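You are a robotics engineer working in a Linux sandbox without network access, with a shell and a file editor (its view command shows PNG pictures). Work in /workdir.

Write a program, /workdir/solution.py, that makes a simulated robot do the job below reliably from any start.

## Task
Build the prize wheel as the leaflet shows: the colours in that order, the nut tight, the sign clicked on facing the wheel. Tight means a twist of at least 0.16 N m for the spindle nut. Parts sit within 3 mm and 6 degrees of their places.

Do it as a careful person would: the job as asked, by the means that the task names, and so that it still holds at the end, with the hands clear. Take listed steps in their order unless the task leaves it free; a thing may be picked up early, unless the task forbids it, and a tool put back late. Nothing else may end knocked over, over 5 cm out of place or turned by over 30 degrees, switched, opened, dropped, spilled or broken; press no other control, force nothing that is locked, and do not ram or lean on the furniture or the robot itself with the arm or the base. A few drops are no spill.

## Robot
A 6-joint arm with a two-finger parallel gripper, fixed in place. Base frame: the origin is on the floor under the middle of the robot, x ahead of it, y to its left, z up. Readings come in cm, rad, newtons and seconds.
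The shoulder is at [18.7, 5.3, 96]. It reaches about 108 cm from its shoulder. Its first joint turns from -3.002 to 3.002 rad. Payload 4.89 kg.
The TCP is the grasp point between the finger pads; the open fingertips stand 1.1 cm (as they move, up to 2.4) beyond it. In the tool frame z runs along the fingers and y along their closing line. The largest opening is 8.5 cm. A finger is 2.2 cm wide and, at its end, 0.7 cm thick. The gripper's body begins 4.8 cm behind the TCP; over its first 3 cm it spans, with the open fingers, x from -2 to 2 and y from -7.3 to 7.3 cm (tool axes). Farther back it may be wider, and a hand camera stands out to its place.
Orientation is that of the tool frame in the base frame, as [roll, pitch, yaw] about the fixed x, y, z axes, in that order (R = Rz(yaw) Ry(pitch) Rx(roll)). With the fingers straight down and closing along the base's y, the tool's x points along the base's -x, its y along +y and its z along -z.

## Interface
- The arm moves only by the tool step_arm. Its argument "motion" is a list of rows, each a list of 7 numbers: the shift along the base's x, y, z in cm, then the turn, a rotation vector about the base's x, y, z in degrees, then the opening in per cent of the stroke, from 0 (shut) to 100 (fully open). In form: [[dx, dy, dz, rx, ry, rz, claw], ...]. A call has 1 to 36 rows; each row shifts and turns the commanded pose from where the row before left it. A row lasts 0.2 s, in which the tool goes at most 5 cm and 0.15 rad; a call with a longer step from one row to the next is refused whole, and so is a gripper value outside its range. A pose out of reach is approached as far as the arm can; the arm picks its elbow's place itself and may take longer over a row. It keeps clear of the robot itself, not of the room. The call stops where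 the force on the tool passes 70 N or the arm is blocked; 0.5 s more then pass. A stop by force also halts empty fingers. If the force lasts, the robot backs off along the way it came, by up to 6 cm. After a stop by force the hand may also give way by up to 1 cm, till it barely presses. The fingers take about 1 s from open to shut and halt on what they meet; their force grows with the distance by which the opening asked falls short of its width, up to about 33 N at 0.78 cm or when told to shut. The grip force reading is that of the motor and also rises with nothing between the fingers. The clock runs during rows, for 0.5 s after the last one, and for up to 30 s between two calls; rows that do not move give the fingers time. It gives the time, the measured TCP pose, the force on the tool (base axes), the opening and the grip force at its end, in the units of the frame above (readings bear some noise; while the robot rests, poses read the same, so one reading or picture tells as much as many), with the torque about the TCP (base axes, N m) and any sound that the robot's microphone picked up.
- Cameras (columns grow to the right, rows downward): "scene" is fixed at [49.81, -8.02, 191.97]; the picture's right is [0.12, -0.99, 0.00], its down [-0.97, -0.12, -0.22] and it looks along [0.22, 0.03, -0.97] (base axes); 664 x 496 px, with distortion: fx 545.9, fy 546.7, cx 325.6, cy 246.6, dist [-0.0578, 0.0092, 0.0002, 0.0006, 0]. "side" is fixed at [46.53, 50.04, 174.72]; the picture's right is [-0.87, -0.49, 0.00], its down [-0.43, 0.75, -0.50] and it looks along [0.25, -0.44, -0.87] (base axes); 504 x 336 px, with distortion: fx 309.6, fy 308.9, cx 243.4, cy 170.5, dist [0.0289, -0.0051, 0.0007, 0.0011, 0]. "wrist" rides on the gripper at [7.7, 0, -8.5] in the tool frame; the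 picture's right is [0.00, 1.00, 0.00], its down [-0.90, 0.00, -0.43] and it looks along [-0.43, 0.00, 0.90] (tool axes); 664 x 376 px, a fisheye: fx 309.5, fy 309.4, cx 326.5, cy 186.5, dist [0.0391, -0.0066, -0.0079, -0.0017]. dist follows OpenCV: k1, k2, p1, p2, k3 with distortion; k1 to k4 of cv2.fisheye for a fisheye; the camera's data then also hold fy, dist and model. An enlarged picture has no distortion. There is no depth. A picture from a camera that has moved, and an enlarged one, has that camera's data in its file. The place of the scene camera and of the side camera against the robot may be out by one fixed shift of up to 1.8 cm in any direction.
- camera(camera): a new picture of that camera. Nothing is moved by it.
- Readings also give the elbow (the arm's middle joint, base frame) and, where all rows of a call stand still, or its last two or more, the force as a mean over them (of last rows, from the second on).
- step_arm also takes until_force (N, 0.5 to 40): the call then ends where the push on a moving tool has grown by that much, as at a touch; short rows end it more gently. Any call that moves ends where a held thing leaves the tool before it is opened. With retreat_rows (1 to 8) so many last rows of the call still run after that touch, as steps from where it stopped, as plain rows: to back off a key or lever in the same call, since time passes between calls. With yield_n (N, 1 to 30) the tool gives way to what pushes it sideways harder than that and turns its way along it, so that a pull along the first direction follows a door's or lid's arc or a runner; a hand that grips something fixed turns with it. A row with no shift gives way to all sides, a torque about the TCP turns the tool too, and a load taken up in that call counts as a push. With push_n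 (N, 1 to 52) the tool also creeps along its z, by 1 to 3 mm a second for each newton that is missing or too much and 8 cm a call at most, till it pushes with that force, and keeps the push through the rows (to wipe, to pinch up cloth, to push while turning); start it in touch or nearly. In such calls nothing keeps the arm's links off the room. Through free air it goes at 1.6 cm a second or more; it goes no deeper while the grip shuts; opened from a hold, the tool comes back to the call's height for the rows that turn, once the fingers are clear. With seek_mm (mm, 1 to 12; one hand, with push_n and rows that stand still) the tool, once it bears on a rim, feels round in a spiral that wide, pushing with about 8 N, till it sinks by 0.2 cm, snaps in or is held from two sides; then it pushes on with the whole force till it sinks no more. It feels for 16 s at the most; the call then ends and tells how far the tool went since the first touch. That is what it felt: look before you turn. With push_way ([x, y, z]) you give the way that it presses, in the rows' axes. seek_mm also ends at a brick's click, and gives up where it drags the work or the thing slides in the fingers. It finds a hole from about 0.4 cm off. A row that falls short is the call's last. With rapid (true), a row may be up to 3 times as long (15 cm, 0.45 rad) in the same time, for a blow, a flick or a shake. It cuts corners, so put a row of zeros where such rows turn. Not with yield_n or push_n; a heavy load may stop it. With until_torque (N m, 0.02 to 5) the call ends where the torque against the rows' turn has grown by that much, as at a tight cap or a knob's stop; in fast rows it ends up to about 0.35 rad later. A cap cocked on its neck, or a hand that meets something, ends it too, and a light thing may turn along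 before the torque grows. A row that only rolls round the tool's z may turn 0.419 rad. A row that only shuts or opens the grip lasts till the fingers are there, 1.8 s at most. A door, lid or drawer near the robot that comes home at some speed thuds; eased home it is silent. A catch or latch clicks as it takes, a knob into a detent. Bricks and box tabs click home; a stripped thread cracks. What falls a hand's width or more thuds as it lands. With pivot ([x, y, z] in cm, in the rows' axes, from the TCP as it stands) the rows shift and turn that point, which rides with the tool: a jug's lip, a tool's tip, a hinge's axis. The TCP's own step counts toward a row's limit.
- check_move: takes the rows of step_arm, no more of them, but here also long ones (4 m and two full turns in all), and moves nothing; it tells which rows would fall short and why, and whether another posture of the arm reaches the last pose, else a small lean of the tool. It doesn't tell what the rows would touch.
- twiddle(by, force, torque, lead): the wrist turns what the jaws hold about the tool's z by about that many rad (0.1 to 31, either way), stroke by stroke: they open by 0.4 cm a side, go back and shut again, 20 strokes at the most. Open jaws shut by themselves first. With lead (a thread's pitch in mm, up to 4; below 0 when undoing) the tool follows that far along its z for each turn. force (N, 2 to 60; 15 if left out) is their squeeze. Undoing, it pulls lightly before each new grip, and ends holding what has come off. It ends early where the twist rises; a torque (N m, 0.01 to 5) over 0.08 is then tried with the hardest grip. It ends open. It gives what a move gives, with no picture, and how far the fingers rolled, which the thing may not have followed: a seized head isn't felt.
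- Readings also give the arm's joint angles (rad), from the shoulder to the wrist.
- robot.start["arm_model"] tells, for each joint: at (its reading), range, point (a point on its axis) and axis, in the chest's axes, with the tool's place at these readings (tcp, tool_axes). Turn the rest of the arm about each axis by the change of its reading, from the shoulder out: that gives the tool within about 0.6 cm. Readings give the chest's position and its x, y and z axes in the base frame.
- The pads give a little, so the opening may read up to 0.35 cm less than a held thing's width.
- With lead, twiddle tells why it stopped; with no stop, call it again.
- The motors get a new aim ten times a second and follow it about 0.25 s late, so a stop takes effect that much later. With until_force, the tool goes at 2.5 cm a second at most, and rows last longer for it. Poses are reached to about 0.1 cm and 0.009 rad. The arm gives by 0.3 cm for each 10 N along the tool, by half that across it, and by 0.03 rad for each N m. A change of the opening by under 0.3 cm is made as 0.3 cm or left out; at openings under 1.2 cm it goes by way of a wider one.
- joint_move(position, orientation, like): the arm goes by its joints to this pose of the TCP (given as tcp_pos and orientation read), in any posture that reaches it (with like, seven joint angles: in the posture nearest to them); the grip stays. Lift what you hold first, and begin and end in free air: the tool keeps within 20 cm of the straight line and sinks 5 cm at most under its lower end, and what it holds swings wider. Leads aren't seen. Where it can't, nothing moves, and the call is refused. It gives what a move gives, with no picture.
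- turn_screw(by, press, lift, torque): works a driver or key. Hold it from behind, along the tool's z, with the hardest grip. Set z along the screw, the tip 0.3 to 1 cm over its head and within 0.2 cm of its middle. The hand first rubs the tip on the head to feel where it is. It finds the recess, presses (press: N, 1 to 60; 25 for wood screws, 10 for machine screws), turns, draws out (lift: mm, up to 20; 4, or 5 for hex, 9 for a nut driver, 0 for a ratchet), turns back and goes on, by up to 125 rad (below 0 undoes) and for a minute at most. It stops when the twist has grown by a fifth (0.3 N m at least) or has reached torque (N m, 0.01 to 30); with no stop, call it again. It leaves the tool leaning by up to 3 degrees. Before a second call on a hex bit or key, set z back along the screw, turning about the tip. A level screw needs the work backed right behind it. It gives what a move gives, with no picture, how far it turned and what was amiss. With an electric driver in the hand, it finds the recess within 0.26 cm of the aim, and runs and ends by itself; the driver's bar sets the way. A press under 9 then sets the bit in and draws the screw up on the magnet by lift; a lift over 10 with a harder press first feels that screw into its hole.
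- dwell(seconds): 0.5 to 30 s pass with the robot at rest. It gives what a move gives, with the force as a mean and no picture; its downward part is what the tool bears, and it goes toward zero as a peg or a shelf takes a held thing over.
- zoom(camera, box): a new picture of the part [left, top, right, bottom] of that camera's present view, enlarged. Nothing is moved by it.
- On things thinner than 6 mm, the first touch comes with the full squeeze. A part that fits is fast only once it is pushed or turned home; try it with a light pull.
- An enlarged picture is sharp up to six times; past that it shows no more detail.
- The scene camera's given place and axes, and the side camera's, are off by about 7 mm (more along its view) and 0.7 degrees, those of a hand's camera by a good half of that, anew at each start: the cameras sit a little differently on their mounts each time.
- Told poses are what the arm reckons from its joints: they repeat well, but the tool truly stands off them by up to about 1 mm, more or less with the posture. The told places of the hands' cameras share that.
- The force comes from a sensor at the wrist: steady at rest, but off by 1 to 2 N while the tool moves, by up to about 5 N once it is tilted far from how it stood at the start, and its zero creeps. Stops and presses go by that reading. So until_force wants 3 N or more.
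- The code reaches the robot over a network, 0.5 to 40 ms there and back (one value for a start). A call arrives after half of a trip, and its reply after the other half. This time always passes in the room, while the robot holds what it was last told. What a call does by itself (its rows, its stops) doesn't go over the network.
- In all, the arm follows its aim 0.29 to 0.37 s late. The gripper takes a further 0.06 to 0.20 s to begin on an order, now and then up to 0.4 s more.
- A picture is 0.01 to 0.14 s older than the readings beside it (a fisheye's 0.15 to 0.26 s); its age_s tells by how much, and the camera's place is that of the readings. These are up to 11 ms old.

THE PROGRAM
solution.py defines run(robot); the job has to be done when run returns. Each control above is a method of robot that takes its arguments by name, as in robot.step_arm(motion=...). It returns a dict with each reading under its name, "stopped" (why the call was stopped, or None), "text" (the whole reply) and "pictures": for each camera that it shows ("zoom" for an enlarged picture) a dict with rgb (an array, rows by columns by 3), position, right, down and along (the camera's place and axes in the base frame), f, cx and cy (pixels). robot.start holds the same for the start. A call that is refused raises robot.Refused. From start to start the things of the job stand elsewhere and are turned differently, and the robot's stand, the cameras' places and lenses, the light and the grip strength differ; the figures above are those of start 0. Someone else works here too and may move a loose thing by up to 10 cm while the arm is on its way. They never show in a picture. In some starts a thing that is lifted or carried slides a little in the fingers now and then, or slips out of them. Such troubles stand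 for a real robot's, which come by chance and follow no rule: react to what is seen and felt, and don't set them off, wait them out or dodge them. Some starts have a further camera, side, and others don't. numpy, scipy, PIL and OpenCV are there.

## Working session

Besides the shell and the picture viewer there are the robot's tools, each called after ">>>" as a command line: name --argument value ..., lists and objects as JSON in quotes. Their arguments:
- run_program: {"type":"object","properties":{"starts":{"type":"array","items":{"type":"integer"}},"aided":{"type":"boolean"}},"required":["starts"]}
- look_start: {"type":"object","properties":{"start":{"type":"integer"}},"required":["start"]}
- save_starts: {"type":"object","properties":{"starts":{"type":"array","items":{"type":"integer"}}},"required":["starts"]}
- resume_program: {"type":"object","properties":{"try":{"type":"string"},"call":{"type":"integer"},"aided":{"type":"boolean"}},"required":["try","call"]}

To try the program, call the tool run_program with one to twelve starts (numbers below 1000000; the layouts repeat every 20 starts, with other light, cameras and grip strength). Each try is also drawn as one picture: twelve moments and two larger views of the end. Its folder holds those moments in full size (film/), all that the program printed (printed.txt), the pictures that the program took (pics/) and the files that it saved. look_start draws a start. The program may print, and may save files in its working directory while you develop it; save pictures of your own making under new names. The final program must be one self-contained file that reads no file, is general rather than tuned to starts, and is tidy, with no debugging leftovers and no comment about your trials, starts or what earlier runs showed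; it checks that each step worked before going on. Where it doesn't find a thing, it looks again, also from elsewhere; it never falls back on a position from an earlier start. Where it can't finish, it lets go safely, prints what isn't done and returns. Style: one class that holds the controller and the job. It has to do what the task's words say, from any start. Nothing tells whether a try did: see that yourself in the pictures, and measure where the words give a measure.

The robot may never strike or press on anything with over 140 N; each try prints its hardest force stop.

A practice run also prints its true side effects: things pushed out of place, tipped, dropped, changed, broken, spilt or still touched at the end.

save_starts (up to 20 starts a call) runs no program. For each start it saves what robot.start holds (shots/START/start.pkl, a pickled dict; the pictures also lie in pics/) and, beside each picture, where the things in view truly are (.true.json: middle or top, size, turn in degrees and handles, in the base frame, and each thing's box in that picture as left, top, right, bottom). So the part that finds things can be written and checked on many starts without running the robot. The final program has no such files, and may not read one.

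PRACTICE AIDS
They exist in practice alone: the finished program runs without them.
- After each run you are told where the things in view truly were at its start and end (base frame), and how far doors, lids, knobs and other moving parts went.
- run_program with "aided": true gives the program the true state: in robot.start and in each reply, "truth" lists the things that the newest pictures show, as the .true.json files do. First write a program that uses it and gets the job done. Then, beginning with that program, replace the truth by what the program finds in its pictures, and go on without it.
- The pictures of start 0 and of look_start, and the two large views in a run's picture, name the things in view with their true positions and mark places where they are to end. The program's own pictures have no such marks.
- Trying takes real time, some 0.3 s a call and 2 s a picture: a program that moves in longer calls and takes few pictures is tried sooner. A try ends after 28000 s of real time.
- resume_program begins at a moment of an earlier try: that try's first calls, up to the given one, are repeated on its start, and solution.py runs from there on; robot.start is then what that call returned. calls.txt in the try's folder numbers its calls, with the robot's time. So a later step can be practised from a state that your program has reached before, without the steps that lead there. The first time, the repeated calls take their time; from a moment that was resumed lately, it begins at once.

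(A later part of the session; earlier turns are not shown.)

```bash
cd /workdir && sed -n 560,1120p solution.py
```

```text
    return min(1.0, 1.15 * np.average(1 / (1 + (off / 7) ** 2), weights=weights))


def resting(shape, rest, spot, yaw):
    """The pose of a shape that lies in this rest with its middle above the spot."""
    pose = turned(Z, yaw) @ rest
    return shifted(pose, spot - np.r_[apply(pose, shape['middle'])[:2], apply(pose, shape['hull'])[:, 2].min()])


def lowered(shape, pose, eye, floor):
    """The pose moved along the line of sight till the shape's lowest point has the floor's height."""
    sight = apply(pose, shape['middle']) - eye
    return shifted(pose, sight * (floor - apply(pose, shape['hull'])[:, 2].min()) / sight[2])


def flattened(name, view, spot, cell, size):
    """The view laid onto a level grid round the spot, as edge directions and likeness of colour."""
    grid = np.arange(-size, size + 1) * cell
    ground = np.stack([*np.meshgrid(spot[0] + grid, spot[1] + grid), np.full((len(grid),) * 2, spot[2])], -1)
    pixels = project(view, ground)
    flat = sum(sample(view['image'], project(view, ground + 0.3 * cell * np.array([x, y, 0])))
               for x in (-1, 1) for y in (-1, 1)) / 4
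    shown = inside(view, pixels)
    light = np.linalg.norm(cv2.blur(flat, (3, 3)) + 12, axis=2, keepdims=True)
    across, down = (cv2.Sobel(flat, -1, k, 1 - k, scale=0.25) / light for k in (1, 0))
    moments = [cv2.GaussianBlur(m.sum(2) * shown, (0, 0), 1.1)
               for m in (down ** 2 - across ** 2, -2 * across * down, down ** 2 + across ** 2)]
    colour = shown * (1.0 if view['white'] is None else np.exp(-unlikeness(name, flat, view['white']) / 4))
    strength = moments[2] + 0.0012
    return np.dstack([moments[0] / strength, moments[1] / strength, colour]).astype(np.float32)


def attitudes(shape):
    """Turns, about 26 degrees apart, in which a shape that has fallen may lie or lean. A broad one only leans."""
    leans = (0, 22, 45, 68, 90, 115, 140, 162, 180) if shape['radius'] < 8 else (0, 10, 20, 32)
    return [turned(X, lean) @ turned(Z, spin) for lean in leans for spin in
            np.linspace(0, shape['period'], 1 + int(shape['period'] / 27 * np.sin(np.radians(lean))), endpoint=False)]


def search(name, shape, view, spot, half):
    """Scored poses in which a shape may rest within 'half' of the spot: its outline is slid over the view."""
    cell = float(np.clip(shape['radius'] / 24, 0.12, 0.4))
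    size, border = int(half / cell), int(min(1.5 * shape['radius'] + 1, 34) / cell)
    centre = spot + (12.0 if name == 'leaflet' else 1.0) * Z
    field = flattened(name, view, centre, cell, size + border)
    if cv2.blur(field[..., 2], (7, 7))[border // 2:-border // 2, border // 2:-border // 2].max() < 0.35:
        return []
    eye, found = view['camera'][:3, 3], []

    def on_grid(points):
        return (eye + (points - eye) * (centre[2] - eye[2]) / (points[:, 2:] - eye[2]) - centre)[:, :2] / cell

    for rest in shape['rests']:
        period = shape['period'] if abs(rest[2, 2]) > 0.99 else 360
        for yaw in shape.get('yaws', np.arange(0, max(period, 1), 7.5 if shape['radius'] > 4 else 15)):
            pose = resting(shape, rest, spot, yaw)
            points, directions = seen_edges(shape, pose, view, whole=True)
            spots, weights = shown_spots(shape, pose, eye)
            points, ahead, spots = map(on_grid, (points, points + 0.01 * directions, spots))
            along = unit(ahead - points)
            template = np.zeros((2 * border + 1, 2 * border + 1, 3), np.float32)
            layers = ((points, along[:, 0] ** 2 - along[:, 1] ** 2), (points, 2 * along.prod(1)),
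                      (spots, 0.4 * weights / (weights.mean() + 1e-6)))
            for k, (where, value) in enumerate(layers):
                columns, rows = np.clip(np.rint(where).astype(int) + border, 0, 2 * border).T
                np.add.at(template[..., k], (rows, columns), value / max(len(where), 1))
            scores = cv2.matchTemplate(field, template, cv2.TM_CCORR)
            for _ in range(2):
                _, score, _, at = cv2.minMaxLoc(scores)
                found.append((score, shifted(pose, np.r_[(np.array(at) - size) * cell, 0])))
                cv2.circle(scores, at, int(0.6 * shape['radius'] / cell), -1, -1)
    return found


def distinct(found, shape, count, degrees=25):
    """The best few of the scored poses that aren't near copies of a better one."""
    kept = []
    for entry in sorted(found, key=lambda entry: -entry[0]):
        middle = apply(entry[1], shape['middle'])
        if not any(np.linalg.norm(middle - apply(other[1], shape['middle'])) < max(1.0, 0.25 * shape['radius'])
                   and mismatch(shape, entry[1], other[1])[1] < degrees for other in kept):
            kept.append(entry)
            if len(kept) == count:
                break
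    return kept


def mismatch(shape, pose, goal):
    """How far a pose is from the goal in cm and in degrees, but for turns that leave the shape the same."""
    distance = np.linalg.norm(apply(pose, shape['middle']) - apply(goal, shape['middle']))
    lean = angle(pose[:3, 2], goal[:3, 2])
    if not shape['period']:
        return distance, lean
    turn = heading((inverse(goal) @ aligned(pose, goal[:3, 2], pose[:3, 3]))[:3, 0])
    return distance, max(lean, abs(wrapped(turn, shape['period'])))


def lettering(view, pose):
    """The share of thin, dark strokes on the face of the sign's plate that the view shows."""
    side = np.sign(apply(inverse(pose), view['camera'][:3, 3])[1])
    across, up = np.meshgrid(np.arange(-3.1, 3.1, 0.05), np.arange(2.4, 5.5, 0.05))
    face = sample(view['image'], project(view, apply(pose, np.dstack([across, 0 * up + 0.28 * side, up]))))
    strokes = cv2.morphologyEx(np.log(face[..., :2].mean(2) + 5), cv2.MORPH_BLACKHAT, np.ones((11, 11)))
    return np.mean(strokes > 0.4)


def sector_colours(view, leaflet, paper):
    """The colours of the leaflet's view from above, clockwise from the pointer, and how unlike the worst one is."""
    costs = []
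    for sector in range(8):
        spots = [COLOUR_DISC + apply(turned(Z, turn - 45 * sector), radius * Y)
                 for turn in (-14, -10, 10, 14) for radius in (1.7, 2.1, 2.5)]
        rgb = colour_at(view, apply(leaflet, spots))
        costs.append([np.sqrt(unlikeness(colour, rgb, paper)) for colour in WEDGES])
    sectors, colours = linear_sum_assignment(costs)
    return [WEDGES[k] for k in colours], np.array(costs)[sectors, colours].max()


def hand_eye(shape, pose, views):
    """Finds the wrist camera's error from several views of a shape; returns it and the shape's pose."""
    error = np.eye(4)
    for blur in (0.45, 0.1):
        fits = []
        for view in views:
            camera = view['camera'] @ error
            seen, support, information = fit(shape, pose, [dict(view, camera=camera)], (2, 2, 4, 6), blur)
            if support[0] > 0.45:
                spread = np.linalg.inv(information) + np.diag([0.02] * 3 + [0.001] * 3) ** 2
                fits.append((view['camera'], inverse(camera) @ seen, np.linalg.cholesky(np.linalg.inv(spread)).T))
        if len(fits) < 4:
            raise RuntimeError('the wrist camera could not be calibrated')

        def residuals(values):
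            lens, true = frame(values[:3], values[3:6]), nudged(pose, values[6:], pose[:3, 3])
            result = [values[:6] / [0.5, 0.5, 0.5, 0.01, 0.01, 0.01]]
            for camera, local, weight in fits:
                seen = camera @ lens @ local
                shift = apply(true, shape['middle']) - apply(seen, shape['middle'])
                result.append(weight @ np.r_[shift, turn_between(seen, true)])
            return np.concatenate(result)

        values = least_squares(residuals, np.zeros(12), loss='soft_l1', f_scale=2).x
        error, pose = frame(values[:3], values[3:6]), nudged(pose, values[6:], pose[:3, 3])
    return error, pose


class PrizeWheelBuilder:
    """Controls the robot and does the job."""

    def __init__(self, robot):
        self.robot = robot
        self.reading = robot.start
        self.aim = self.tool()      # the commanded tool pose
        self.claw = 100.0           # the commanded opening, in per cent
        self.table = 75.0           # a common table height, till the survey has measured it
        self.poses = {}             # where each thing was last seen
        self.seats = {}             # for each fitted part: its carrier, and its pose in the carrier's frame
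        self.fixtures = []          # the solids of the post's holder and the sign's peg
        self.shelves = []           # the boards on which a part may be put down
        self.order = []             # the colours on the leaflet
        self.held = None            # the part in the fingers
        self.grasp = None           # the tool's pose in that part's frame
        self.width = 0.0            # that part's width between the pads
        self.failed_grasps = []
        self.fastened = set()       # the nut once it is tight, the sign once it has clicked
        self.unsure = False         # whether the part in work may have fallen
        self.sides = itertools.cycle(VIEW_PAIRS)
        self.white = {'scene': None, 'wrist': None}
        self.mount = inverse(self.aim) @ camera_pose(robot.start['pictures']['wrist'])
        self.lens_error = {'scene': np.eye(4), 'wrist': np.eye(4)}
        arm = robot.start['arm_model']
        points, axes = np.array(arm['point']), np.array(arm['axis'])
        self.limits = np.array(arm['range'])[[0, 1, 3, 4, 5, 6]]
        self.shoulder = points[0] + robot.start['chest position']
        self.links = [np.linalg.norm(np.cross(points[b] - points[a], axes[1])) for a, b in ((1, 3), (3, 4), (4, 6))]
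        self.links[2] = abs((points[6] - points[4]) @ axes[5])
        self.side_offset = (points[6] - points[0]) @ axes[1]
        self.hand_length = (arm['tcp'] - points[5]) @ axes[6]

    # ------------------------------------------------------------ where things are

    def where(self, name):
        if name == self.held:
            return self.tool() @ inverse(self.grasp)
        if name in self.seats:
            carrier, seat = self.seats[name]
            return self.where(carrier) @ seat
        return self.poses[name]

    def middle(self, name):
        return apply(self.where(name), shape_of(name)['middle'])

    def solids(self, without=()):
        """Everything that is known to stand on the table."""
        result = list(self.fixtures)
        for name in self.poses:
            if name != self.held and name not in without:
                own = shape_of(name)['solids'] + (LEAFLET_PROP if name == 'leaflet' else [])
                result += placed_solids(own, self.where(name))
        return result

    # ------------------------------------------------------------ the arm

    def tool(self):
        pose = frame(self.reading['tcp_pos'])
        pose[:3, :3] = Rotation.from_euler('xyz', self.reading['orientation']).as_matrix()
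        return pose

    def gap(self):
        return self.reading['finger_gap']

    def posture(self, pose, slack=0.0):
        """Joint angles for a tool pose and the arm's wrist as balls, or None out of easy reach."""
        upper, fore, link = self.links
        wrist = pose[:3, 3] - self.hand_length * pose[:3, 2] - self.shoulder
        if np.hypot(*wrist[:2]) < self.side_offset + 5:
            return None
        swing = np.arctan2(wrist[1], wrist[0]) - np.arcsin(self.side_offset / np.hypot(*wrist[:2]))
        plane = frame(turn=swing * Z)
        rest = (plane.T @ pose @ FINGERS_DOWN)[:3, :3]
        pitch, roll = np.arctan2(rest[0, 2], rest[2, 2]), np.arctan2(rest[1, 0], rest[1, 1])
        lean = -np.arcsin(rest[1, 2])
        ahead, left = plane[:3, 0], plane[:3, 1]
        bend = wrist - link * (np.cos(pitch) * ahead - np.sin(pitch) * Z)
        out, up = bend @ ahead, bend[2]
        cosine = (out ** 2 + up ** 2 - upper ** 2 - fore ** 2) / (2 * upper * fore)
        if abs(cosine) > np.cos(0.26 - slack) or abs(lean) > 1.2:
            return None
        elbow = np.arccos(cosine)
        lift = np.arctan2(out, up) - np.arctan2(fore * np.sin(elbow), upper + fore * cosine)
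        joints = np.array([swing, lift, elbow, lift + elbow - pitch, np.pi / 2 - lean, -roll])
        if (np.abs(joints - self.limits.mean(1)) > np.ptp(self.limits, axis=1) / 2 - 0.15 + slack).any():
            return None
        if swing < -1.85 - slack or (swing > 0.3 and lift < -0.22 - slack):
            # Here the arm would meet the robot's own body.
            return None
        end = bend - self.side_offset * left
        back = -(np.sin(lift + elbow) * ahead + np.cos(lift + elbow) * Z)
        middles = [wrist, wrist - 2 * pose[:3, 2], bend, (bend + end) / 2, end, end + 9 * back, end + 18 * back]
        return joints, np.c_[middles + self.shoulder, np.full(len(middles), 6.0)]

    @staticmethod
    def orientation(joints):
        """The tool's axes at these joint angles."""
        swing, lift, elbow, bend, lean, roll = joints
        return (frame(turn=swing * Z) @ frame(turn=(lift + elbow - bend) * Y) @ frame(turn=(np.pi / 2 - lean) * X)
                @ frame(turn=-roll * Z) @ FINGERS_DOWN)

    def clearance(self, pose, gap, solids, slack=0.0, load=None):
        """The room round the hand, the arm and a load at a tool pose; -9 out of reach."""
        posture = self.posture(pose, slack)
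        if posture is None:
            return -9.0
        balls = np.vstack([hand_balls(gap), CAMERA_BALLS] + ([] if load is None else [load]))
        balls[:, :3] = apply(pose, balls[:, :3])
        balls = np.vstack([balls, posture[1]])
        room = np.minimum(distances(balls[:, :3], solids, 9), balls[:, 2] - self.table)
        return (room - balls[:, 3] - 0.5 * (balls[:, 3] > 1.8)).min()

    def note(self, reply):
        """Takes in a call's readings; notices the sign's click and a part that has left the fingers."""
        self.reading = reply
        if self.held == 'sign' and 'snap' in str(reply.get('heard')):
            self.fastened.add('sign')
        if self.held and self.gap() < max(0.6 * self.width, self.width - 1.2):
            name, pose, self.held, self.aim = self.held, self.where(self.held), None, self.tool()
            lowest = apply(pose, shape_of(name)['hull'])[:, 2].min()
            self.poses[name] = shifted(pose, (self.floor_under(pose[:3, 3], [name]) - lowest) * Z)
            raise RuntimeError(f'the {name} has slipped out of the fingers')
        return reply

    def move(self, poses, pace=4.5, rest=2, **options):
        """Moves the tool straight from pose to pose, at most 'pace' cm a row. Returns why it stopped early."""
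        rows, aim = [], self.aim
        for pose in poses:
            length, turn = np.linalg.norm(pose[:3, 3] - aim[:3, 3]), np.linalg.norm(turn_between(aim, pose))
            for left in range(int(np.ceil(max(length / pace, turn / min(0.14, 0.1 * pace)) - 0.002)), 0, -1):
                row = np.round(np.r_[pose[:3, 3] - aim[:3, 3], np.degrees(turn_between(aim, pose))] / left, 2)
< truncated lines 279-318 >
...                                in zip(shape['hull'].min(0), shape['hull'].max(0))])))
        points = np.vstack([grid[distances(grid, shape['solids'], 1) < 0.3], shape['hull'][::3]])
        return np.c_[apply(inverse(self.grasp), points), np.zeros(len(points))]

    def route(self, goal):
        """A clear way to a tool pose as a list of poses, or None. With a load it keeps as low as it can."""
        solids, load, gap, ends = self.solids(), self.load_balls(), self.gap(), [self.aim, goal]
        needs = [min(1.3, self.clearance(end, gap, solids, 0.2, load) - 0.15) for end in ends]

        def clear(pose):
            need = min(least + 0.25 * max(np.linalg.norm(pose[:3, 3] - end[:3, 3]) - 3, 0)
                       for least, end in zip(needs, ends))
            return self.clearance(pose, gap, solids, 0.1, load) >= min(need, 1.3)

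        outward = [(end[:3, 3] - self.shoulder) * [1, 1, 0] for end in ends]
        for tuck, veer in ((0, 0), (4, 0), (12, 0), (24, 0), (12, 60), (12, -60), (24, 45), (24, -45)):
            nearer = [shifted(end, -apply(turned(Z, veer), unit(out)) * np.clip(np.linalg.norm(out) - 48, 0, tuck))
                      for end, out in zip(ends, outward)]
            legs = [self.between(a, b) for a, b in zip([self.aim, *nearer], [*nearer, goal])]
            if None in legs:
                continue
            path = sum(legs, [self.aim])
            heights = np.array([pose[2, 3] for pose in path])
            slopes = 1.6 * np.maximum(np.abs(np.subtract.outer(*[range(len(path))] * 2)) - 1, 0)
            low = np.maximum((heights[[0, -1]] - slopes[:, [0, -1]]).max(1), heights.min()) if self.held else heights
            path = [shifted(pose, min(dip, 0) * Z) for pose, dip in zip(path, low - heights)]
            rises = [next((rise for rise in np.arange(0, 27, 0.75) if clear(shifted(pose, rise * Z))), 99)
                     for pose in path]
            path = [shifted(pose, rise * Z) for pose, rise in zip(path, (rises - slopes).max(1))]
            if max(rises) < 99 and all(map(clear, path)):
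                return path + [goal]
        return None

    def travel(self, goal, rest=3):
        """Goes to a tool pose through free air."""
        path = self.route(goal)
        if path is None:
            raise RuntimeError('there is no clear way for the arm')
        stopped = self.move(path, rest=rest)
        if stopped:
            self.move([], rest=4)
            raise RuntimeError(f'the arm was stopped: {stopped}')

    def stand_clear(self):
        """Takes the arm away from the work and out of the scene camera's view."""
        self.travel(turned(Z, -78) @ shifted(FINGERS_DOWN, [46, 0, self.table + 36]))
        return True

    # ------------------------------------------------------------ the cameras

    def wrist_camera(self, pose):
        return pose @ self.mount @ self.lens_error['wrist']

    def snapshot(self, spot, radius):
        """An enlarged wrist picture of the ball round the spot."""
        lens = self.robot.start['pictures']['wrist']
        local = apply(inverse(self.wrist_camera(self.tool())), spot)
        off_axis = np.arctan2(np.hypot(*local[:2]), local[2])
        off_centre = lens['f'] * off_axis * (1 + lens['dist'][0] * off_axis ** 2)
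        half = np.clip(lens['f'] * np.arcsin(min(radius / np.linalg.norm(local), 0.7)), 50, None)
        size = np.array(lens['rgb'].shape[1::-1])
        middle = np.clip(off_centre * unit(local[:2]) + [lens['cx'], lens['cy']], 20, size - 20)
        box = np.r_[np.maximum(middle - half, 0), np.minimum(middle + half, size)]
        picture = self.robot.zoom(camera='wrist', box=[int(value) for value in box])['pictures']['zoom']
        tool = camera_pose(picture) @ inverse(self.mount)
        balls = hand_balls(self.gap())
        balls[:, :3] = apply(tool, balls[:, :3])
        return dict(make_view(picture, self.wrist_camera(tool), self.white['wrist'], balls), tool=tool)

    def viewpoint(self, spot, distance, pitch=-12, yaw=0):
        """A tool pose in reach that has the wrist camera at about this distance from the spot, or None.

        At a pitch of -12 degrees the camera looks straight down; yaw counts from the way outward.
        """
        solids, load = self.solids(), self.load_balls()
        tall = [solid for solid in solids if solid[2] > 20 and solid[1][2] > self.table + 5]
        sight = self.mount[:3, :3] @ [0, -np.sin(0.23), np.cos(0.23)]
        options = itertools.product((0, 10, 20, 30, 42, 55), (0, -25, 25, -55, 55, -90, 90), (1, 1.25, 1.6))
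        for lean, swing, far in sorted(options, key=lambda o: o[0] + 0.4 * abs(o[1]) + 50 * o[2]):
            pose = turned(Z, heading(spot - self.shoulder) + yaw + swing) @ turned(Y, -pitch - lean) @ FINGERS_DOWN
            pose[:3, 3] = spot - pose[:3, :3] @ (far * distance * sight + self.mount[:3, 3])
            if (self.clearance(pose, self.gap(), solids, load=load) > 1.5
                    and not hidden(spot[None] + 1.5 * Z, self.wrist_camera(pose)[:3, 3], tall)[0] and self.route(pose)):
                return pose
        return None

    def look_at(self, spot, radius, distance, pitch=-12, yaw=0, aside=0):
        """Moves the wrist camera to face the spot, or a point aside of it, and takes a picture of the spot."""
        pose = self.viewpoint(spot + aside * unit(np.cross(Z, spot - self.shoulder)), distance, pitch, yaw)
        if pose is None:
            raise RuntimeError('there is no place to look from')
        self.travel(pose)
        return self.snapshot(spot, radius)

    def overview(self):
        """Joins enlarged pictures of the scene camera into one view of the whole table."""
        self.stand_clear()
        lens = self.robot.start['pictures']['scene']
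        size, scale = np.array(lens['rgb'].shape[1::-1]), 2.8
        whole = {key: lens[key] * scale for key in ('f', 'cx', 'cy')}
        canvas = np.zeros((*(size[::-1] * scale).astype(int), 3), np.uint8)
        for corner in itertools.product(range(3), repeat=2):
            box = np.r_[np.maximum(size * corner / 3 - 8, 0), np.minimum(size * (np.array(corner) + 1) / 3 + 8, size)]
            tile = self.robot.zoom(camera='scene', box=[int(value) for value in box])['pictures']['zoom']
            ratio = whole['f'] / tile['f']
            warp = np.c_[ratio * np.eye(2), [whole[key] - ratio * tile[key] for key in ('cx', 'cy')]]
            cv2.warpAffine(tile['rgb'], warp, canvas.shape[1::-1], canvas, cv2.INTER_LINEAR, cv2.BORDER_TRANSPARENT)
        return make_view(dict(whole, rgb=canvas), self.lens_error['scene'] @ camera_pose(lens), self.white['scene'])

    # ------------------------------------------------------------ finding things

    def riders(self, name):
        """The parts that have been put on this one, directly or not."""
        direct = [part for part, (carrier, _) in self.seats.items() if carrier == name]
        return direct + [part for rider in direct for part in self.riders(rider)]

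    def model(self, name):
        """A part's shape together with what rides on it; of the wheel, which may spin, the rim alone."""
        own, pieces = shape_of(name), []
        for rider in self.riders(name):
            piece = placed(shape_of(rider), inverse(self.where(name)) @ self.where(rider))
            if rider == 'wheel':
                piece['edges'] = placed(RIM, inverse(self.where(name)) @ self.where(rider))['edges']
            elif rider in WEDGES and name != 'wheel':
                piece['edges'] = piece['edges'][:0]
            pieces.append(piece)
        return dict(own, **{key: joined(own, *pieces)[key] for key in ('edges', 'solids')})

    def occluders(self, name):
        """The solids that may hide a part from a camera."""
        load = placed_solids(shape_of(self.held)['solids'], self.where(self.held)) if self.held else []
        return self.solids([name, *self.riders(name), *BOARDS]) + (load if name != self.held else [])

    def floor_under(self, point, without):
        """The height of whatever broad thing lies under the point: table, board, foot or wheel."""
        heights = self.table + np.arange(0, 5, 0.1)
        broad = [solid for solid in self.solids(['leaflet', *without]) if solid[2] > 8]
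        solid = distances(np.c_[np.tile(point[:2], (len(heights), 1)), heights - 0.05], broad, 1) < 0
        return heights[solid].max(initial=self.table)

    def put(self, name, pose):
        """Records where a thing is."""
        if name == self.held:
            self.grasp = inverse(pose) @ self.tool()
        elif name in self.seats:
            carrier = self.seats[name][0]
            self.seats[name] = carrier, inverse(self.where(carrier)) @ pose
        else:
            self.poses[name] = pose

    def scored(self, name, fitted, views, others):
        """A fitted pose with a score for its edges, its colour and how much of it is in view."""
        pose, support, _ = fitted
        shape = self.model(name)
        shown = max(len(seen_edges(shape, pose, view, others)[0])
                    / (len(seen_edges(shape, pose, view, whole=True)[0]) + 1) for view in views)
        riders = placed_solids(shape['solids'][len(shape_of(name)['solids']):], pose)
        colour = max(colour_match(name, pose, view, [*others, *riders]) for view in views)
        score = (support.min() + support.mean()) / 2 * min(1.0, 0.3 + shown) * colour
        if name in WEDGES and 'tool' in views[0]:
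            covers = others + placed_solids(shape['solids'][:1], pose)
            score *= min(1.0, 0.55 + fit(PEG, pose, views, [0.01] * 4, 0.03, covers)[1].max())
        if name in ON_SPINDLE and 60 < tilt(pose) < 120:
            # On its side a round part shows little but straight edges, as many other things do.
            score **= 2
        middle = apply(pose, [shape['middle']])
        buried = shape['radius'] < 8 and (middle[0, 2] < self.table + 0.2 or distances(middle, others, 1)[0] < -0.7)
        return score * (0.5 if buried else 1.0), pose

    def candidates(self, name, view, spots, half, count=6):
        """Scored poses, best first, at which the view may show the thing at rest near one of the spots."""
        shape, others, eye = self.model(name), self.occluders(name), view['camera'][:3, 3]
        own = self.poses if name in BOARDS else [name, *self.riders(name)]
        large, found, result = shape['radius'] > 8, [], []
        freedom, blur = ((1.5, 0.01, 0.1, 10), 0.5) if large else ((1.5, 0.03, 12, 10), 0.25)
        for spot in spots:
            found += search(name, shape, view, np.r_[spot[:2], self.floor_under(spot, own)], half)
        for rest in shape['rests']:
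            enough, alike = len(result) + count, [entry for entry in found if abs(tilt(entry[1]) - tilt(rest)) < 1]
            for _, pose in distinct(alike, shape, 3 * count):
                floor = self.floor_under(apply(pose, shape['middle']), own)
                pose = lowered(shape, pose, eye, floor)
                covered = not large and hidden(apply(pose, [shape['middle']]) + 0.2 * Z, eye, others)[0]
                if len(result) < enough and not covered:
                    score, pose = self.scored(name, fit(shape, pose, [view], freedom, blur, others), [view], others)
                    usual = (1.0 if tilt(pose) < 45 else 0.9) * (1.0 if floor < self.table + 1.1 else 0.8)
                    result.append((score * usual, pose))
        return distinct(result, shape, count)

    def settle(self, name, pose, views):
        """The score and the pose of a part's best fit near a pose, tried from several tilts and end for end."""
        shape, others = self.model(name), self.occluders(name)
        steps = [np.zeros(6)] + [np.r_[0, 0, 0, lean, 0] for lean in circle(0.25, 6) if shape['radius'] < 8]
        if 45 < tilt(pose) < 135:
            steps += [np.r_[along * pose[:3, 2], np.pi * Z] for along in (0, 0.4)]
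        elif name == 'cover':
            steps.append(np.r_[0, 0, 0, np.pi * pose[:3, 0]])
        starts = [nudged(pose, step, apply(pose, shape['middle'])) for step in steps]
        freedom = (1, 1 if len(views) > 1 else 0.08, 15, 15)
        if name == 'foot':
            freedom, starts = (1, 0.002, 0.02, 15), [pose @ turned(Z, spin) for spin in PLAY[name][1]]
        best = max((fit(shape, start, views, freedom, 0.3, others) for start in starts), key=lambda f: f[1].sum())
        return self.scored(name, fit(shape, best[0], views, freedom, 0.06, others), views, others)

    def recognise(self, name, view, spot, half):
        """Looks for a resting thing in a wrist picture; records its pose and tells whether it is there."""
        score, pose = self.settle(name, self.where(name), [view]) if name in self.poses else (0, None)
        for _, start in self.candidates(name, view, [spot[:2]], half, 4)[:2] if score < 0.85 else ():
            score, pose = max((score, pose), self.settle(name, start, [view]), key=lambda entry: entry[0])
        if score > shape_of(name).get('sure', 0.5):
            self.put(name, pose)
            return True
        return False

    def hunt(self, name, views, spot, half):
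        """Looks for a part in any attitude and at any height in two pictures; otherwise like recognise()."""
        shape, others, free = shape_of(name), self.occluders(name), (1, 1, 20, 20)
        rests, eye = attitudes(shape), views[0]['camera'][:3, 3]
        starts = [pose for rest in rests for _, pose in
                  distinct(search(name, dict(shape, rests=[rest]), views[0], spot, half), shape, 200 // len(rests))]
        found = [self.scored(name, fit(shape, pose, views[:1], free, 0.4), views[:1], []) for pose in starts]
        starts = [lowered(shape, pose, eye, self.table + height)
                  for _, pose in distinct(found, shape, 16) for height in np.arange(0, 7.5, 0.9)]
        found = [self.scored(name, fit(shape, pose, views, free, 0.3, others), views, others) for pose in starts]
        score, pose = max(found, key=lambda entry: entry[0], default=(0, None))
        if score > 0.45:
            self.put(name, pose)
        return score > 0.45

    def places_to_look(self, name):
        """Where the thing was last, round there, where a new overview shows it, and then everywhere.

        Each is a spot, a range, and whether to reckon with a part that has fallen.
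        """
        if name in self.poses:
            last = self.middle(name)
            if not self.unsure:
                yield last, 2.5, False
            yield from ((last, 12, fallen) for fallen in (True, False, True, True))
        found = self.candidates(name, self.overview(), TILES, 12, 10)
        spots = [apply(pose, shape_of(name)['middle']) for _, pose in found]
        yield from ((spot, 3, False) for spot in spots[:5])
        yield from ((spot, 6, True) for spot in spots[:3])
        yield from ((np.r_[tile, self.table], 13, False) for tile in TILES)
```

```bash
cd /workdir && sed -n 1120,1668p solution.py
```

```text
        yield from ((np.r_[tile, self.table], 13, False) for tile in TILES)

    def sightings(self, name):
        """Wrist pictures from above in which the thing has been recognised."""
        radius, before = shape_of(name)['radius'], dict(self.poses)
        for spot, half, fallen in self.places_to_look(name):
            distance = np.clip(2.1 * (radius + half), 22, 42)
            if fallen and name != 'foot':
                spot, sides = np.r_[spot[:2], self.table + 2], next(self.sides)
                if all(self.viewpoint(spot, distance, *side) is not None for side in sides):
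                    views = [self.look_at(spot, radius + half, distance, *side) for side in sides]
                    if self.hunt(name, views, spot, half):
                        yield self.look_at(self.middle(name), radius + 2.5, max(22, 2.3 * radius))
            elif not fallen and self.viewpoint(spot, distance) is not None:
                view = self.look_at(spot, radius + half + 0.5, distance)
                if self.recognise(name, view, spot, half):
                    yield view
            self.poses = dict(before)
        raise LookupError(f'the {name} is not to be found')

    def locate(self, name):
        """Finds a loose thing and measures it from two sides; returns the two pictures."""
        shape, expected = shape_of(name), [self.where(name)] if name in self.poses else []
        for first in self.sightings(name):
            views = [first, self.look_at(self.middle(name), shape['radius'] + 2, max(19, 2.3 * shape['radius']), 18)]
            starts = [self.where(name)] + [pose for pose in expected if mismatch(shape, pose, self.where(name))[0] < 2]
            score, pose = max((self.settle(name, start, views) for start in starts), key=lambda entry: entry[0])
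            if score > shape.get('sure', 0.55):
                self.put(name, pose)
                self.unsure = False
                return views

    def refit(self, name, views, freedom, blur=0.15):
        """Corrects a thing's pose by the views; tells whether they show it there."""
        pose, support, _ = fit(self.model(name), self.where(name), views, freedom, blur, self.occluders(name))
        if support[-1] > 0.33:
            self.put(name, pose)
            return True
        return False

    def note_best(self, name, view, spots, half=12):
        """Records the likeliest pose of a thing in an overview; tells whether one is known."""
        found = self.candidates(name, view, spots, half, 10)
        if found and found[0][0] > 0.4:
            self.poses[name] = found[0][1]
        return name in self.poses

    def calibrate_wrist(self):
        """Finds the wrist camera's error, its white and the table's height from views all round the wheel."""
        next(self.sightings('wheel'))
        wheel = SHAPES['wheel']
        views = [self.look_at(self.middle('wheel'), 11.5, 27, *side) for side in CALIBRATION_VIEWS]
        error, self.poses['wheel'] = hand_eye(wheel, self.where('wheel'), views)
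        self.lens_error['wrist'] = self.lens_error['wrist'] @ error
        spots = apply(self.where('wheel'), wheel['spots'])
        whites = [colour_at(dict(view, camera=view['camera'] @ error), spots) for view in views]
        self.white['wrist'] = np.median(whites, 0)
        views = self.locate('foot')
        foot = fit(SHAPES['foot'], self.where('foot'), views, (1, 1, 0.02, 10), 0.3)[0]
        by_wheel = self.where('wheel')[2, 3] - 0.9
        self.table = by_wheel if abs(by_wheel - foot[2, 3]) < 0.4 else foot[2, 3]
        self.poses['foot'] = shifted(turned(Z, heading(foot[:3, 0])), np.r_[foot[:2, 3], self.table])

    def calibrate_scene(self):
        """Takes an overview and sets its camera right by the wheel and the foot."""
        view = self.overview()
        both = joined(*(placed(SHAPES[name], self.where(name)) for name in ('wheel', 'foot')))
        seen = self.candidates('wheel', view, [self.middle('wheel')], 6)[0][1]
        start = frame((seen[:3, 3] - self.where('wheel')[:3, 3]))
        error, support, _ = fit(both, start, [view], (2, 2, 0.7, 0.7), 0.5)
        if support[0] < 0.6:
            raise RuntimeError('the scene camera could not be calibrated')
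        self.lens_error['scene'] = inverse(error) @ self.lens_error['scene']
        return dict(view, camera=inverse(error) @ view['camera'])

    def read_leaflet(self, overview):
        """Reads the colours from the front, where the whole leaflet shows and its panels can't be mixed up."""
        shape = SHAPES['leaflet']
        for (_, guess), pitch in zip(self.candidates('leaflet', overview, LEAFLET_TILES, 6.5), (40, 28, 50)):
            self.put('leaflet', guess)
            whole = self.look_at(self.middle('leaflet'), 30, 44, pitch)
            fits = [fit(shape, guess @ frame(aside * X), [whole], (2, 0.7, 1, 3), 0.6)
                    for aside in np.arange(-12, 13, 1.5)]
            pose = max(fits, key=lambda result: result[1][0])[0]
            close = self.snapshot(apply(pose, COLOUR_DISC), 6)
            pose = fit(shape, pose, [whole, close], (1, 0.7, 1, 3), 0.2)[0]
            colours, doubt = sector_colours(close, pose, colour_at(whole, apply(pose, shape['spots'])))
            if doubt < 3.2:
                self.put('leaflet', pose)
                return colours
        raise RuntimeError('the leaflet could not be read')

    def find_boards(self, view):
        """Finds each board under what lies on it, since wooden flooring beside the table can look much the same."""
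        wedges = [apply(pose, SHAPES['wedge']['middle'])
                  for name in WEDGES for _, pose in self.candidates(name, view, TILES, 12)[:1]]
        for name, spot in zip(BOARDS, (self.middle('wheel'), np.median(wedges, 0))):
            if not self.note_best(name, view, [spot], 14):
                raise RuntimeError(f'the {name} is not to be found')
        self.shelves = list(BOARDS)
        self.fixtures = placed_solids(RACK, self.where('wheel board'))

    def survey(self):
        """Calibrates both cameras, reads the leaflet and notes where everything lies."""
        self.poses, view = {}, self.overview()
        if not self.note_best('wheel', view, TILES):
            raise RuntimeError('the wheel is not to be found')
        view['white'] = self.white['scene'] = colour_at(view, apply(self.where('wheel'), SHAPES['wheel']['spots']))
        if not self.note_best('foot', view, TILES):
            raise RuntimeError('the foot is not to be found')
        self.order = self.read_leaflet(view)
        self.calibrate_wrist()
        view = self.calibrate_scene()
        self.note_best('leaflet', view, [self.middle('leaflet')], 6.5)
        self.poses['leaflet'] = fit(SHAPES['leaflet'], self.where('leaflet'), [view], (1, 0.1, 1, 3), 0.15)[0]
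        self.find_boards(view)
        for name in (*WEDGES, 'sign', 'arrow', 'collar', 'cover', 'nut'):
            self.note_best(name, view, TILES)
        self.note_best('post', view, [apply(self.where('wheel board'), POST_HOLDER)], 2)
        return True

    # ------------------------------------------------------------ choosing a grip

    def grip_cost(self, pose, grip, solids, margin):
        """What speaks against having the fingers round a part that has this pose; infinite if they can't be."""
        tool, width = pose @ grip[1], grip[2]
        opened = min(width + margin, STROKE)
        if tool[2, 2] > -0.4 or min(self.clearance(tool, gap, solids) for gap in (width, opened)) < 0.08:
            return np.inf
        way_in = min(self.clearance(shifted(tool, away), opened, solids) for away in (-4 * tool[:3, 2], 5 * Z))
        if way_in < 0.3:
            return np.inf
        room = self.clearance(shifted(tool, 0.55 * Z), min(opened + 0.3, STROKE), solids)
        return (4 * max(0.7 - room, 0) + 0.4 * max(2 - way_in, 0) + angle(-tool[:3, 2], Z) / 40
                + 0.05 * self.posture(tool)[0][5] ** 2)

    def best_grip(self, name, pose, goals, firm):
        """The cheapest grip that takes a part from a pose to one of the priced goals, as (cost, grip, goal)."""
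        solids, best = self.solids([name]), (np.inf, None, None)
        ups = np.reshape([goal[2, :3] for _, goal in goals], (-1, 3))
        for grip in sorted(GRIPS[kind(name)], key=lambda grip: grip[0]):
            cost = grip[0] * (1 if firm else 0.3)
            if cost >= best[0] or (firm and grip[0] >= MAKESHIFT):
                break
            usable = (ups @ grip[1][:3, 2] < -0.4) & (np.abs(ups @ grip[1][:3, 1]) < 0.6)
            cost += self.grip_cost(pose, grip, solids, 1.4) if usable.any() else np.inf
            cost += 0.6 * sum(np.linalg.norm(turn_between(grip[1], grasp)) < 0.35 for grasp in self.failed_grasps)
            for price, goal in itertools.compress(goals, usable):
                if cost + price < best[0]:
                    total = cost + price + self.grip_cost(goal, grip, solids, 0.9)
                    best = (total, grip, goal) if total < best[0] else best
        return best

    def free_spots(self, name):
        """The best clear place for a part on each board."""
        radius, others, spots = shape_of(name)['radius'], self.solids([name, *BOARDS]), []
        half = np.maximum(SHAPES['board']['hull'].max(0)[:2] - radius - 1.5, 0)
        grid = [(x, y, 0.9) for x in np.linspace(-half[0], half[0], 11) for y in np.linspace(-half[1], half[1], 9)]
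        for board in self.shelves:
            points = apply(self.where(board), grid)
            room = np.min([distances(points + up * Z, others, 24) for up in (0.5, 3)], 0) - radius
            stretch = np.linalg.norm((points - self.shoulder)[:, :2], axis=1)
            best = np.argmax(np.minimum(room, 10) - 20 * (room < 0.3) - np.abs(stretch - 46) / 5)
            spots += [points[best]] if room[best] > 0.3 else []
        return spots

    def stopovers(self, name, rests, goals, firm):
        """Priced poses on a board from which a new grip takes the part on to one of the goals, or it topples."""
        shape = shape_of(name)
        poses = [resting(shape, rest, spot, yaw)
                 for spot in self.free_spots(name) for rest in rests for yaw in range(0, 360, 30)]
        if 45 < tilt(rests[0]) < 80:
            return [(0, pose) for pose in poses]
        priced = sorted(((self.best_grip(name, pose, goals, firm)[0], pose) for pose in poses), key=lambda e: e[0])
        spins = range(0, 360, shape['period'] or 30) if abs(rests[0][2, 2]) < 0.9 else [0]
        return [(price, pose @ turned(Z, spin)) for price, pose in priced if price < np.inf for spin in spins]

    def plan(self, name):
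        """A grip, the pose to take the part to, and whether that is its seat or a stop on the way."""
        pose, carrier = self.where(name), self.where(SEATS[kind(name)][0])
        goals = [(0, carrier @ seat) for seat in self.seats_for(name)]
        _, grip, goal = self.best_grip(name, pose, goals, True)
        if grip:
            return grip, goal, True
        for stage, rests in enumerate([[UPRIGHT], *STAGES[kind(name)]]):
            goals = self.stopovers(name, rests, goals, stage == 0)
            _, grip, goal = self.best_grip(name, pose, goals, False)
            if grip:
                return grip, goal, False
        raise LookupError(f'there is no way to grip the {name}')

    def nearest_rest(self, name):
        """The part's present axes, tipped the least way that lets it lie on a level top."""
        pose = self.where(name)
        leans = [tilt(rest) for rest in shape_of(name)['rests'][:2]]
        lean = np.radians(min(leans, key=lambda lean: abs(lean - tilt(pose))))
        pose = aligned(pose, np.sin(lean) * unit(pose[:3, 2] * [1, 1, 0]) + np.cos(lean) * Z, pose[:3, 3])
        return shifted(pose, -pose[:3, 3])

    # ------------------------------------------------------------ picking and placing

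    def grab(self, name, grip, views):
        """Closes the fingers on a part, after a last look at it."""
        _, grasp, width = grip
        self.grasp, opened = grasp, min(width + 1.4, STROKE)
        self.set_gap(opened)
        tool = self.where(name) @ grasp
        self.travel(shifted(tool, -4 * tool[:3, 2]))
        last_look = self.snapshot(self.middle(name), shape_of(name)['radius'] + 1)
        if not self.refit(name, [*views, last_look], (0.3, 0.3, 5, 5)):
            raise RuntimeError(f'the {name} has been moved')
        tool = self.where(name) @ grasp
        if self.move([shifted(tool, -3 * tool[:3, 2]), tool], pace=0.5, until_force=6):
            self.move([shifted(self.aim, 0.15 * Z)])
        met = np.linalg.norm(self.aim[:3, 3] - tool[:3, 3]) > 0.45
        if not met:
            self.set_gap(0)
        if met or not -0.45 < self.gap() - width < 0.25:
            self.set_gap(opened)
            self.move([shifted(self.aim, -4 * tool[:3, 2])], pace=1.5)
            raise RuntimeError(f'the fingers did not get round the {name}')
        self.held, self.grasp, self.width = name, inverse(self.where(name)) @ self.tool(), width

    def lift(self):
        """Draws the held part out from under the wheel, if need be, and raises it clear of what it sat on or in."""
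        name, solids, points = self.held, self.solids(), apply(self.aim, self.load_balls()[:, :3])
        out = np.zeros(3)
        if 'wheel' in self.seats:
            own = apply(inverse(self.where('wheel')), points)
            overhang = RIM['radius'] + 0.3 - np.hypot(*own[own[:, 2] < 0, :2].T).min(initial=99)
            if overhang > 0:
                out = overhang * unit((self.middle(name) - self.middle('wheel')) * [1, 1, 0]) + 0.1 * Z
        rise = next((rise for rise in np.arange(2.5, 10, 0.5) if points[:, 2].min() + rise > self.table + 3.3
                     and distances(points + out + rise * Z, solids, 2).min() > 1), 10)
        if self.move([shifted(self.aim, out), shifted(self.aim, out + rise * Z)], pace=0.5, until_force=12):
            self.release()
            raise RuntimeError(f'the {name} is caught on something')

    def measure_load(self):
        """Measures how the held part sits in the fingers. Its depth in them is changed on good evidence only."""
        name = self.held
        shape, pose = shape_of(name), self.where(name)
        view = self.snapshot(self.middle(name), min(shape['radius'] + 1.2, 6.5))
        kept, support, _ = fit(shape, pose, [view], (0.15, 0.02, 0.7, 4), 0.15)
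        starts = [nudged(pose, np.r_[0, 0, -drop, np.radians(swing) * self.tool()[:3, 1]], self.tool()[:3, 3])
                  for drop in (0, 0.6, 1.2) for swing in (0, -4, 4, -12, 12)]
        slid, better, _ = max((fit(shape, start, [view], (0.3, 0.4, 8, 8), 0.2) for start in starts),
                              key=lambda result: result[1][0])
        if max(support[0], better[0]) < 0.5 or abs(self.gap() - self.width) > 0.5:
            raise RuntimeError(f'the {name} does not sit in the fingers as it should')
        self.put(name, slid if better[0] > support[0] + 0.1 else kept)
< truncated lines 252-262 >
...t only once something bears it."""
        if not self.press(depth, force, pace):
            here = self.middle(self.held)
            self.shelves = [board for board in self.shelves if np.linalg.norm(self.middle(board) - here) > 20]
            self.move([shifted(self.aim, (depth + 2) * Z)], pace=1)
            raise RuntimeError(f'there is nothing under the {self.held}')
        self.release()

    def set_down(self, goal):
        """Stands or lays the held part at a pose on a board and lets go."""
        self.travel(shifted(goal @ self.grasp, 2.5 * Z))
        self.measure_load()
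        self.move([shifted(goal @ self.grasp, 1.0 * Z)], pace=1)
        self.touch_down(2.0, 3, 0.2)

    def set_aside(self):
        """Puts the held part down at a free place, or else where it was taken from."""
        name, rest = self.held, self.nearest_rest(self.held)
        goals = [resting(shape_of(name), rest, spot, yaw)
                 for spot in self.free_spots(name) for yaw in range(0, 360, 30)]
        solids = self.solids()
        goal = max([self.poses[name], *goals], key=lambda goal: min(
            self.clearance(shifted(goal @ self.grasp, Z), self.width + 1, solids), 1.0)
            - angle(-(goal @ self.grasp)[:3, 2], Z) / 90 - 0.5 * (goal is self.poses[name]))
        tool = goal @ self.grasp
        high = shifted(tool, max(self.aim[2, 3] - tool[2, 3], 3) * Z)
        if self.route(high):
            self.travel(high, rest=0)
        self.travel(shifted(tool, 3 * Z))
        self.touch_down(5, 3, 0.3)

    # ------------------------------------------------------------ fitting a part

    def seats_for(self, name):
        """The poses, in its carrier's frame, that a part may have in the finished wheel."""
        carrier, place, _, _ = SEATS[kind(name)]
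        if name in WEDGES:
            yaws = [-45 * self.order.index(name)]
        elif carrier == 'post':
            yaws = [90 * round(heading((inverse(self.where('post')) @ self.where('foot'))[:3, 0]) / 90)]
        elif name == 'wheel':
            yaws = [0]
        else:
            yaws = range(0, 360, shape_of(name)['period'] or 15)
        return [frame(place) @ turned(Z, yaw) for yaw in yaws]

    def track(self, name, views):
        """Measures a carrier anew: the foot on the table, the wheel in its spin or the post in its socket."""
        pose, shape, others = self.where(name), self.model(name), self.occluders(name)
        if name != 'foot':
            pose = self.where('foot') @ frame(SEATS[name][1]) @ turned(Z, heading(self.seats[name][1][:3, 0]))
        freedom, spins = PLAY[name]
        fits = [fit(shape, pose @ turned(Z, spin), views, freedom, 0.2, others)
                for spin in spins if self.held not in ON_SPINDLE]
        if name == 'foot':
            # The foot's turn matters for the post alone and shows only at the socket: a new one has to fit better.
            unturned, support, information = fit(shape, pose, views, (*freedom[:3], 0.01), 0.2, others)
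            fits.append((unturned, support + 0.025, information))
        pose, support, _ = max(fits, key=lambda result: result[1].sum())
        if support.min() < shape.get('sure', 0.5):
            return False
        if name == 'wheel':
            pose = max((pose @ turned(Z, 45 * k) for k in range(8)), key=lambda spun: sum(
                colour_match(wedge, spun @ self.seats[wedge][1], views[0]) for wedge in self.riders(name))
                - 0.5 * np.linalg.norm(turn_between(pose, spun)) ** 0.2)
        self.put(name, pose)
        return True

    def sight(self, name, seat):
        """Holds the part over its place, but out of the camera's way, and measures both."""
        carrier, _, entry, _ = SEATS[kind(name)]
        goal = self.where(carrier) @ seat
        aside = {'wheel': 13, 'wedge': 0, 'arrow': 6}.get(kind(name), 2.5)
        for share, turn in itertools.product((1, 0.8), (0, 30, -30, 60, -60, 90, -90, 135, -135, 180)):
            tool = goal @ turned(Z, turn) @ self.grasp
            tool = shifted(tool, (max(entry, 2.0) + 1.8) * Z - share * aside * unit(tool[:3, 0] * [1, 1, 0]))
            if self.clearance(tool, self.gap(), self.solids(), load=self.load_balls()) > 1 and self.route(tool):
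                break
        self.travel(tool)
        self.measure_load()
        spot, radius = (self.middle('post'), 6) if carrier == 'post' else (self.where(carrier)[:3, 3] + 2 * Z, 12)
        if not self.track(carrier, [self.snapshot(spot, radius)]):
            self.move([shifted(self.aim, 5 * Z)], pace=1.5)
            self.set_aside()
            self.locate('foot')
            raise RuntimeError(f'the {carrier} was not where it had been')

    def shortfall(self, name, seat):
        """How far the held part is above the height to which a push can take it."""
        goal = self.where(SEATS[kind(name)][0]) @ seat
        return self.where(name)[2, 3] - goal[2, 3] - (THREAD if name == 'nut' else 0)

    def press(self, depth, force, pace=0.3):
        """Moves down by up to 'depth', till the push has grown to the force."""
        return self.move([shifted(self.aim, -depth * Z)], pace=pace, rest=1, until_force=force)

    def push_home(self, name, seat):
        """Pushes the held part down into its seat, feeling for the hole where it bears on a rim."""
        push, slack = SEATS[kind(name)][3], {'sign': 0.4, 'wedge': 0.0}.get(kind(name), 0.15)
        self.press(self.shortfall(name, seat) + 0.4, 5)
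        for feeling in (False, True, False, True, True) if push else ():
            if self.shortfall(name, seat) < slack:
                break
            if feeling:
                self.move([], rest=3, push_n=push, seek_mm=3, push_way=[0, 0, -1])
            else:
                self.press(self.shortfall(name, seat) + 0.7, push, 0.2)
        if self.shortfall(name, seat) > slack + 0.12:
            return False
        for force in CLICK_PUSHES if name == 'sign' else ():
            if name not in self.fastened:
                self.press(2.8, force, 0.15)
        self.put(name, self.where(SEATS[kind(name)][0]) @ seat @ frame(THREAD * (name == 'nut') * Z))
        return True

    def insert(self, name, seat):
        """Takes the held part to its seat."""
        carrier, _, entry, _ = SEATS[kind(name)]
        for aside, out in DITHERS:
            self.sight(name, seat)
            tool = self.where(carrier) @ seat @ frame((aside, out + POCKET_PLAY * (name in WEDGES), 0)) @ self.grasp
            if name == 'nut' and angle(-tool[:3, 2], Z) > 5:
                break
            self.travel(shifted(tool, (entry + 1.0) * Z))
            if self.push_home(name, seat):
                return
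            if self.shortfall(name, seat) < entry - 0.5 and carrier != 'wheel':
                return
            self.lift()
        raise RuntimeError(f'the {name} does not go into its place')

    def tighten(self):
        """Screws the held nut down till the twist asked for is reached twice running."""
        self.poses['nut'], self.held, stops = self.where('nut'), None, 0
        for _ in range(8):
            reply = self.note(self.robot.twiddle(by=15, force=15, torque=NUT_TWIST, lead=PITCH_MM))
            stops = stops + 1 if 'twist' in (reply['stopped'] or '') else 0
            if stops == 2:
                self.fastened.add('nut')
                break
        self.aim = self.tool()
        self.poses['nut'] = self.aim @ inverse(self.grasp)

    # ------------------------------------------------------------ the job

    def name_the_sides(self, name, views):
        """Settles which way round a part counts where its shape alone doesn't tell."""
        pose = self.where(name)
        flipped = nudged(pose, np.r_[0, 0, 0, np.pi * pose[:3, 1]], self.middle(name))
        if name in ('collar', 'arrow') and tilt(pose) > 90:
            self.put(name, flipped)
        elif name == 'cover' and abs(tilt(pose) - 90) > 45:
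            as_is, overturned = (fit(COVER_FACES, side, views, [0.02] * 4, 0.04)[1].min() for side in (pose, flipped))
            self.put(name, flipped if overturned > as_is else pose)
        elif name == 'wheel' and self.nearest_seat(name)[1] > 1:
            self.put(name, pose @ turned(Z, -45 * round(heading(pose[:3, 1]) / 45)))
        elif name == 'sign' and tilt(pose) < 45:
            yaw = wrapped(heading(pose[:3, 1]) - heading(self.middle(name) - self.shoulder), 180)
            view = self.look_at(self.middle(name), 5.5, 20, 26, yaw)
            sees_front = apply(inverse(pose), view['camera'][:3, 3])[1] < 0
            if (lettering(view, pose) > 0.04) != sees_front:
                self.put(name, pose @ turned(Z, 180))

    def nearest_seat(self, name):
        """The seat that a part is nearest to, and its distance aside, its height over it and its turn."""
        own, middle = inverse(self.where(SEATS[kind(name)][0])) @ self.where(name), shape_of(name)['middle']
        seat = min(self.seats_for(name), key=lambda seat: np.linalg.norm(turn_between(own, seat)))
        if name in ON_SPINDLE:
            seat = frame(seat[:3, 3]) @ turned(Z, heading(own[:3, 0]))
        off = apply(own, middle) - apply(seat, middle)
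        return seat, np.hypot(*off[:2]), off[2], np.degrees(np.linalg.norm(turn_between(own, seat)))

    def try_seat(self, name, views):
        """Near its seat a part's edges can be mixed up with its neighbours', so the seat itself is tried too."""
        carrier, shape = SEATS[kind(name)][0], shape_of(name)
        seat, aside, above, turn = self.nearest_seat(name)
        if carrier == 'foot' and 0.2 < aside < 0.7 and abs(above) < 0.25 and turn < 5:
            # A part that is down on the spindle shows where the foot is; the post shows how it is turned.
            own = apply(inverse(self.where('foot')), self.middle(name)) * [1, 1, 0]
            self.put('foot', self.where('foot') @ (turned(Z, heading(own) - 90) if name == 'post' else frame(own)))
        if aside < 1 and turn < 15:
            starts, others = (self.where(carrier) @ seat, self.where(name)), self.occluders(name)
            seated, found = (fit(shape, start, views, (0.05, 0.02, 0.7, 1.5), 0.06, others) for start in starts)
            if seated[1].mean() > found[1].mean() - 0.06:
                self.put(name, seated[0])

    def step(self, name):
        """Looks at a part and takes it one step nearer to its place; tells whether it was there already."""
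        carrier, _, entry, _ = SEATS[kind(name)]
        views = self.locate(name)
        if carrier != 'foot' and np.linalg.norm(self.middle(name) - self.middle(carrier)) < 8:
            self.track(carrier, views)
        self.name_the_sides(name, views)
        self.try_seat(name, views)
        seat, aside, above, turn = self.nearest_seat(name)
        if np.hypot(aside, above) < 0.27 and turn < 5 and (name in self.fastened or name not in ('nut', 'sign')):
            self.seats[name] = carrier, seat
            return True
        if name not in WEDGES and aside < 0.4 and above < entry - 0.3 and turn < 8:
            grip = self.best_grip(name, self.where(name), [(0, self.where(name))], True)[1]
            if grip is None:
                raise RuntimeError(f'there is no way to grip the {name}')
            self.grab(name, grip, views)
            self.push_home(name, seat)
        else:
            if 'wheel' in self.seats and np.linalg.norm(self.middle(name) - self.middle('wheel')) < 15:
                self.track('wheel', [self.look_at(self.middle('wheel'), 12, 27)])
            grip, goal, final = self.plan(name)
            self.grab(name, grip, views)
            self.lift()
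            if not final:
                self.set_down(goal)
                return False
            self.insert(name, inverse(self.where(carrier)) @ goal)
        if name == 'nut':
            self.tighten()
        self.release()
        return False

    def true_up(self):
        """Turns the wheel by a peg till the first colour is at the pointer; tells whether it was there already."""
        views = [self.look_at(self.middle('wheel'), 12, 27)]
        if not self.track('wheel', views):
            self.locate('foot')
            return False
        off, axle = heading(self.seats['wheel'][1][:3, 0]), self.where('wheel')[:3, 3]
        if abs(off) < 3:
            return True
        for name in sorted(self.order, key=lambda name: -np.linalg.norm(self.middle(name) - self.middle('post'))):
            grip = self.best_grip(name, self.where(name), [(0, self.where(name))], True)[1]
            if grip:
                self.grab(name, grip, views)
                self.held, start = None, self.aim
                turns = np.radians(np.linspace(0, np.clip(-off, -25, 25), 6))
                self.move([nudged(start, np.r_[0, 0, 0, turn * Z], axle) for turn in turns], pace=0.4, until_force=8)
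                self.put('wheel', self.aim @ inverse(start) @ self.where('wheel'))
                self.release()
                break
        return False

    def recover(self):
        """Frees the hand after a setback."""
        self.unsure = True
        self.failed_grasps += [] if self.grasp is None else [self.grasp]
        for attempt in range(3):
            try:
                if not self.held:
                    self.move([shifted(self.aim, 3 * Z)], pace=1)
                elif attempt < 2:
                    self.set_aside()
                else:
                    self.touch_down(self.aim[2, 3] - self.table, 4, 0.5)
                return
            except Exception as trouble:
                print(f'Setback: {trouble}.')

    def persist(self, action, tries):
        """Repeats an action till it reports success; a whole search in vain counts as five tries."""
        self.grasp, self.failed_grasps = None, []
        while tries > 0:
            try:
                if action():
                    return True
            except Exception as trouble:
                print(f'Setback: {trouble}.')
                self.recover()
                tries -= 4 * isinstance(trouble, LookupError)
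            tries -= 1
        return False

    def build(self):
        """Does the job and returns what isn't done."""
        if not self.persist(self.survey, 3):
            return 'the parts and the leaflet could not be made out, so nothing is built'
        parts = ['collar', 'wheel', *self.order, 'cover', 'nut', 'post', 'arrow', 'sign']
        for done, name in enumerate(parts):
            if not self.persist(lambda: self.step(name), 14):
                return 'not fitted: ' + ', '.join(parts[done:])
        if not self.persist(self.true_up, 10):
            return f'the wheel is not turned with {self.order[0]} at the pointer'
        return None


def run(robot):
    builder = PrizeWheelBuilder(robot)
    missing = builder.build()
    builder.persist(builder.stand_clear, 2)
    print(f'Not done: {missing}.' if missing else 'The prize wheel is built.')
```

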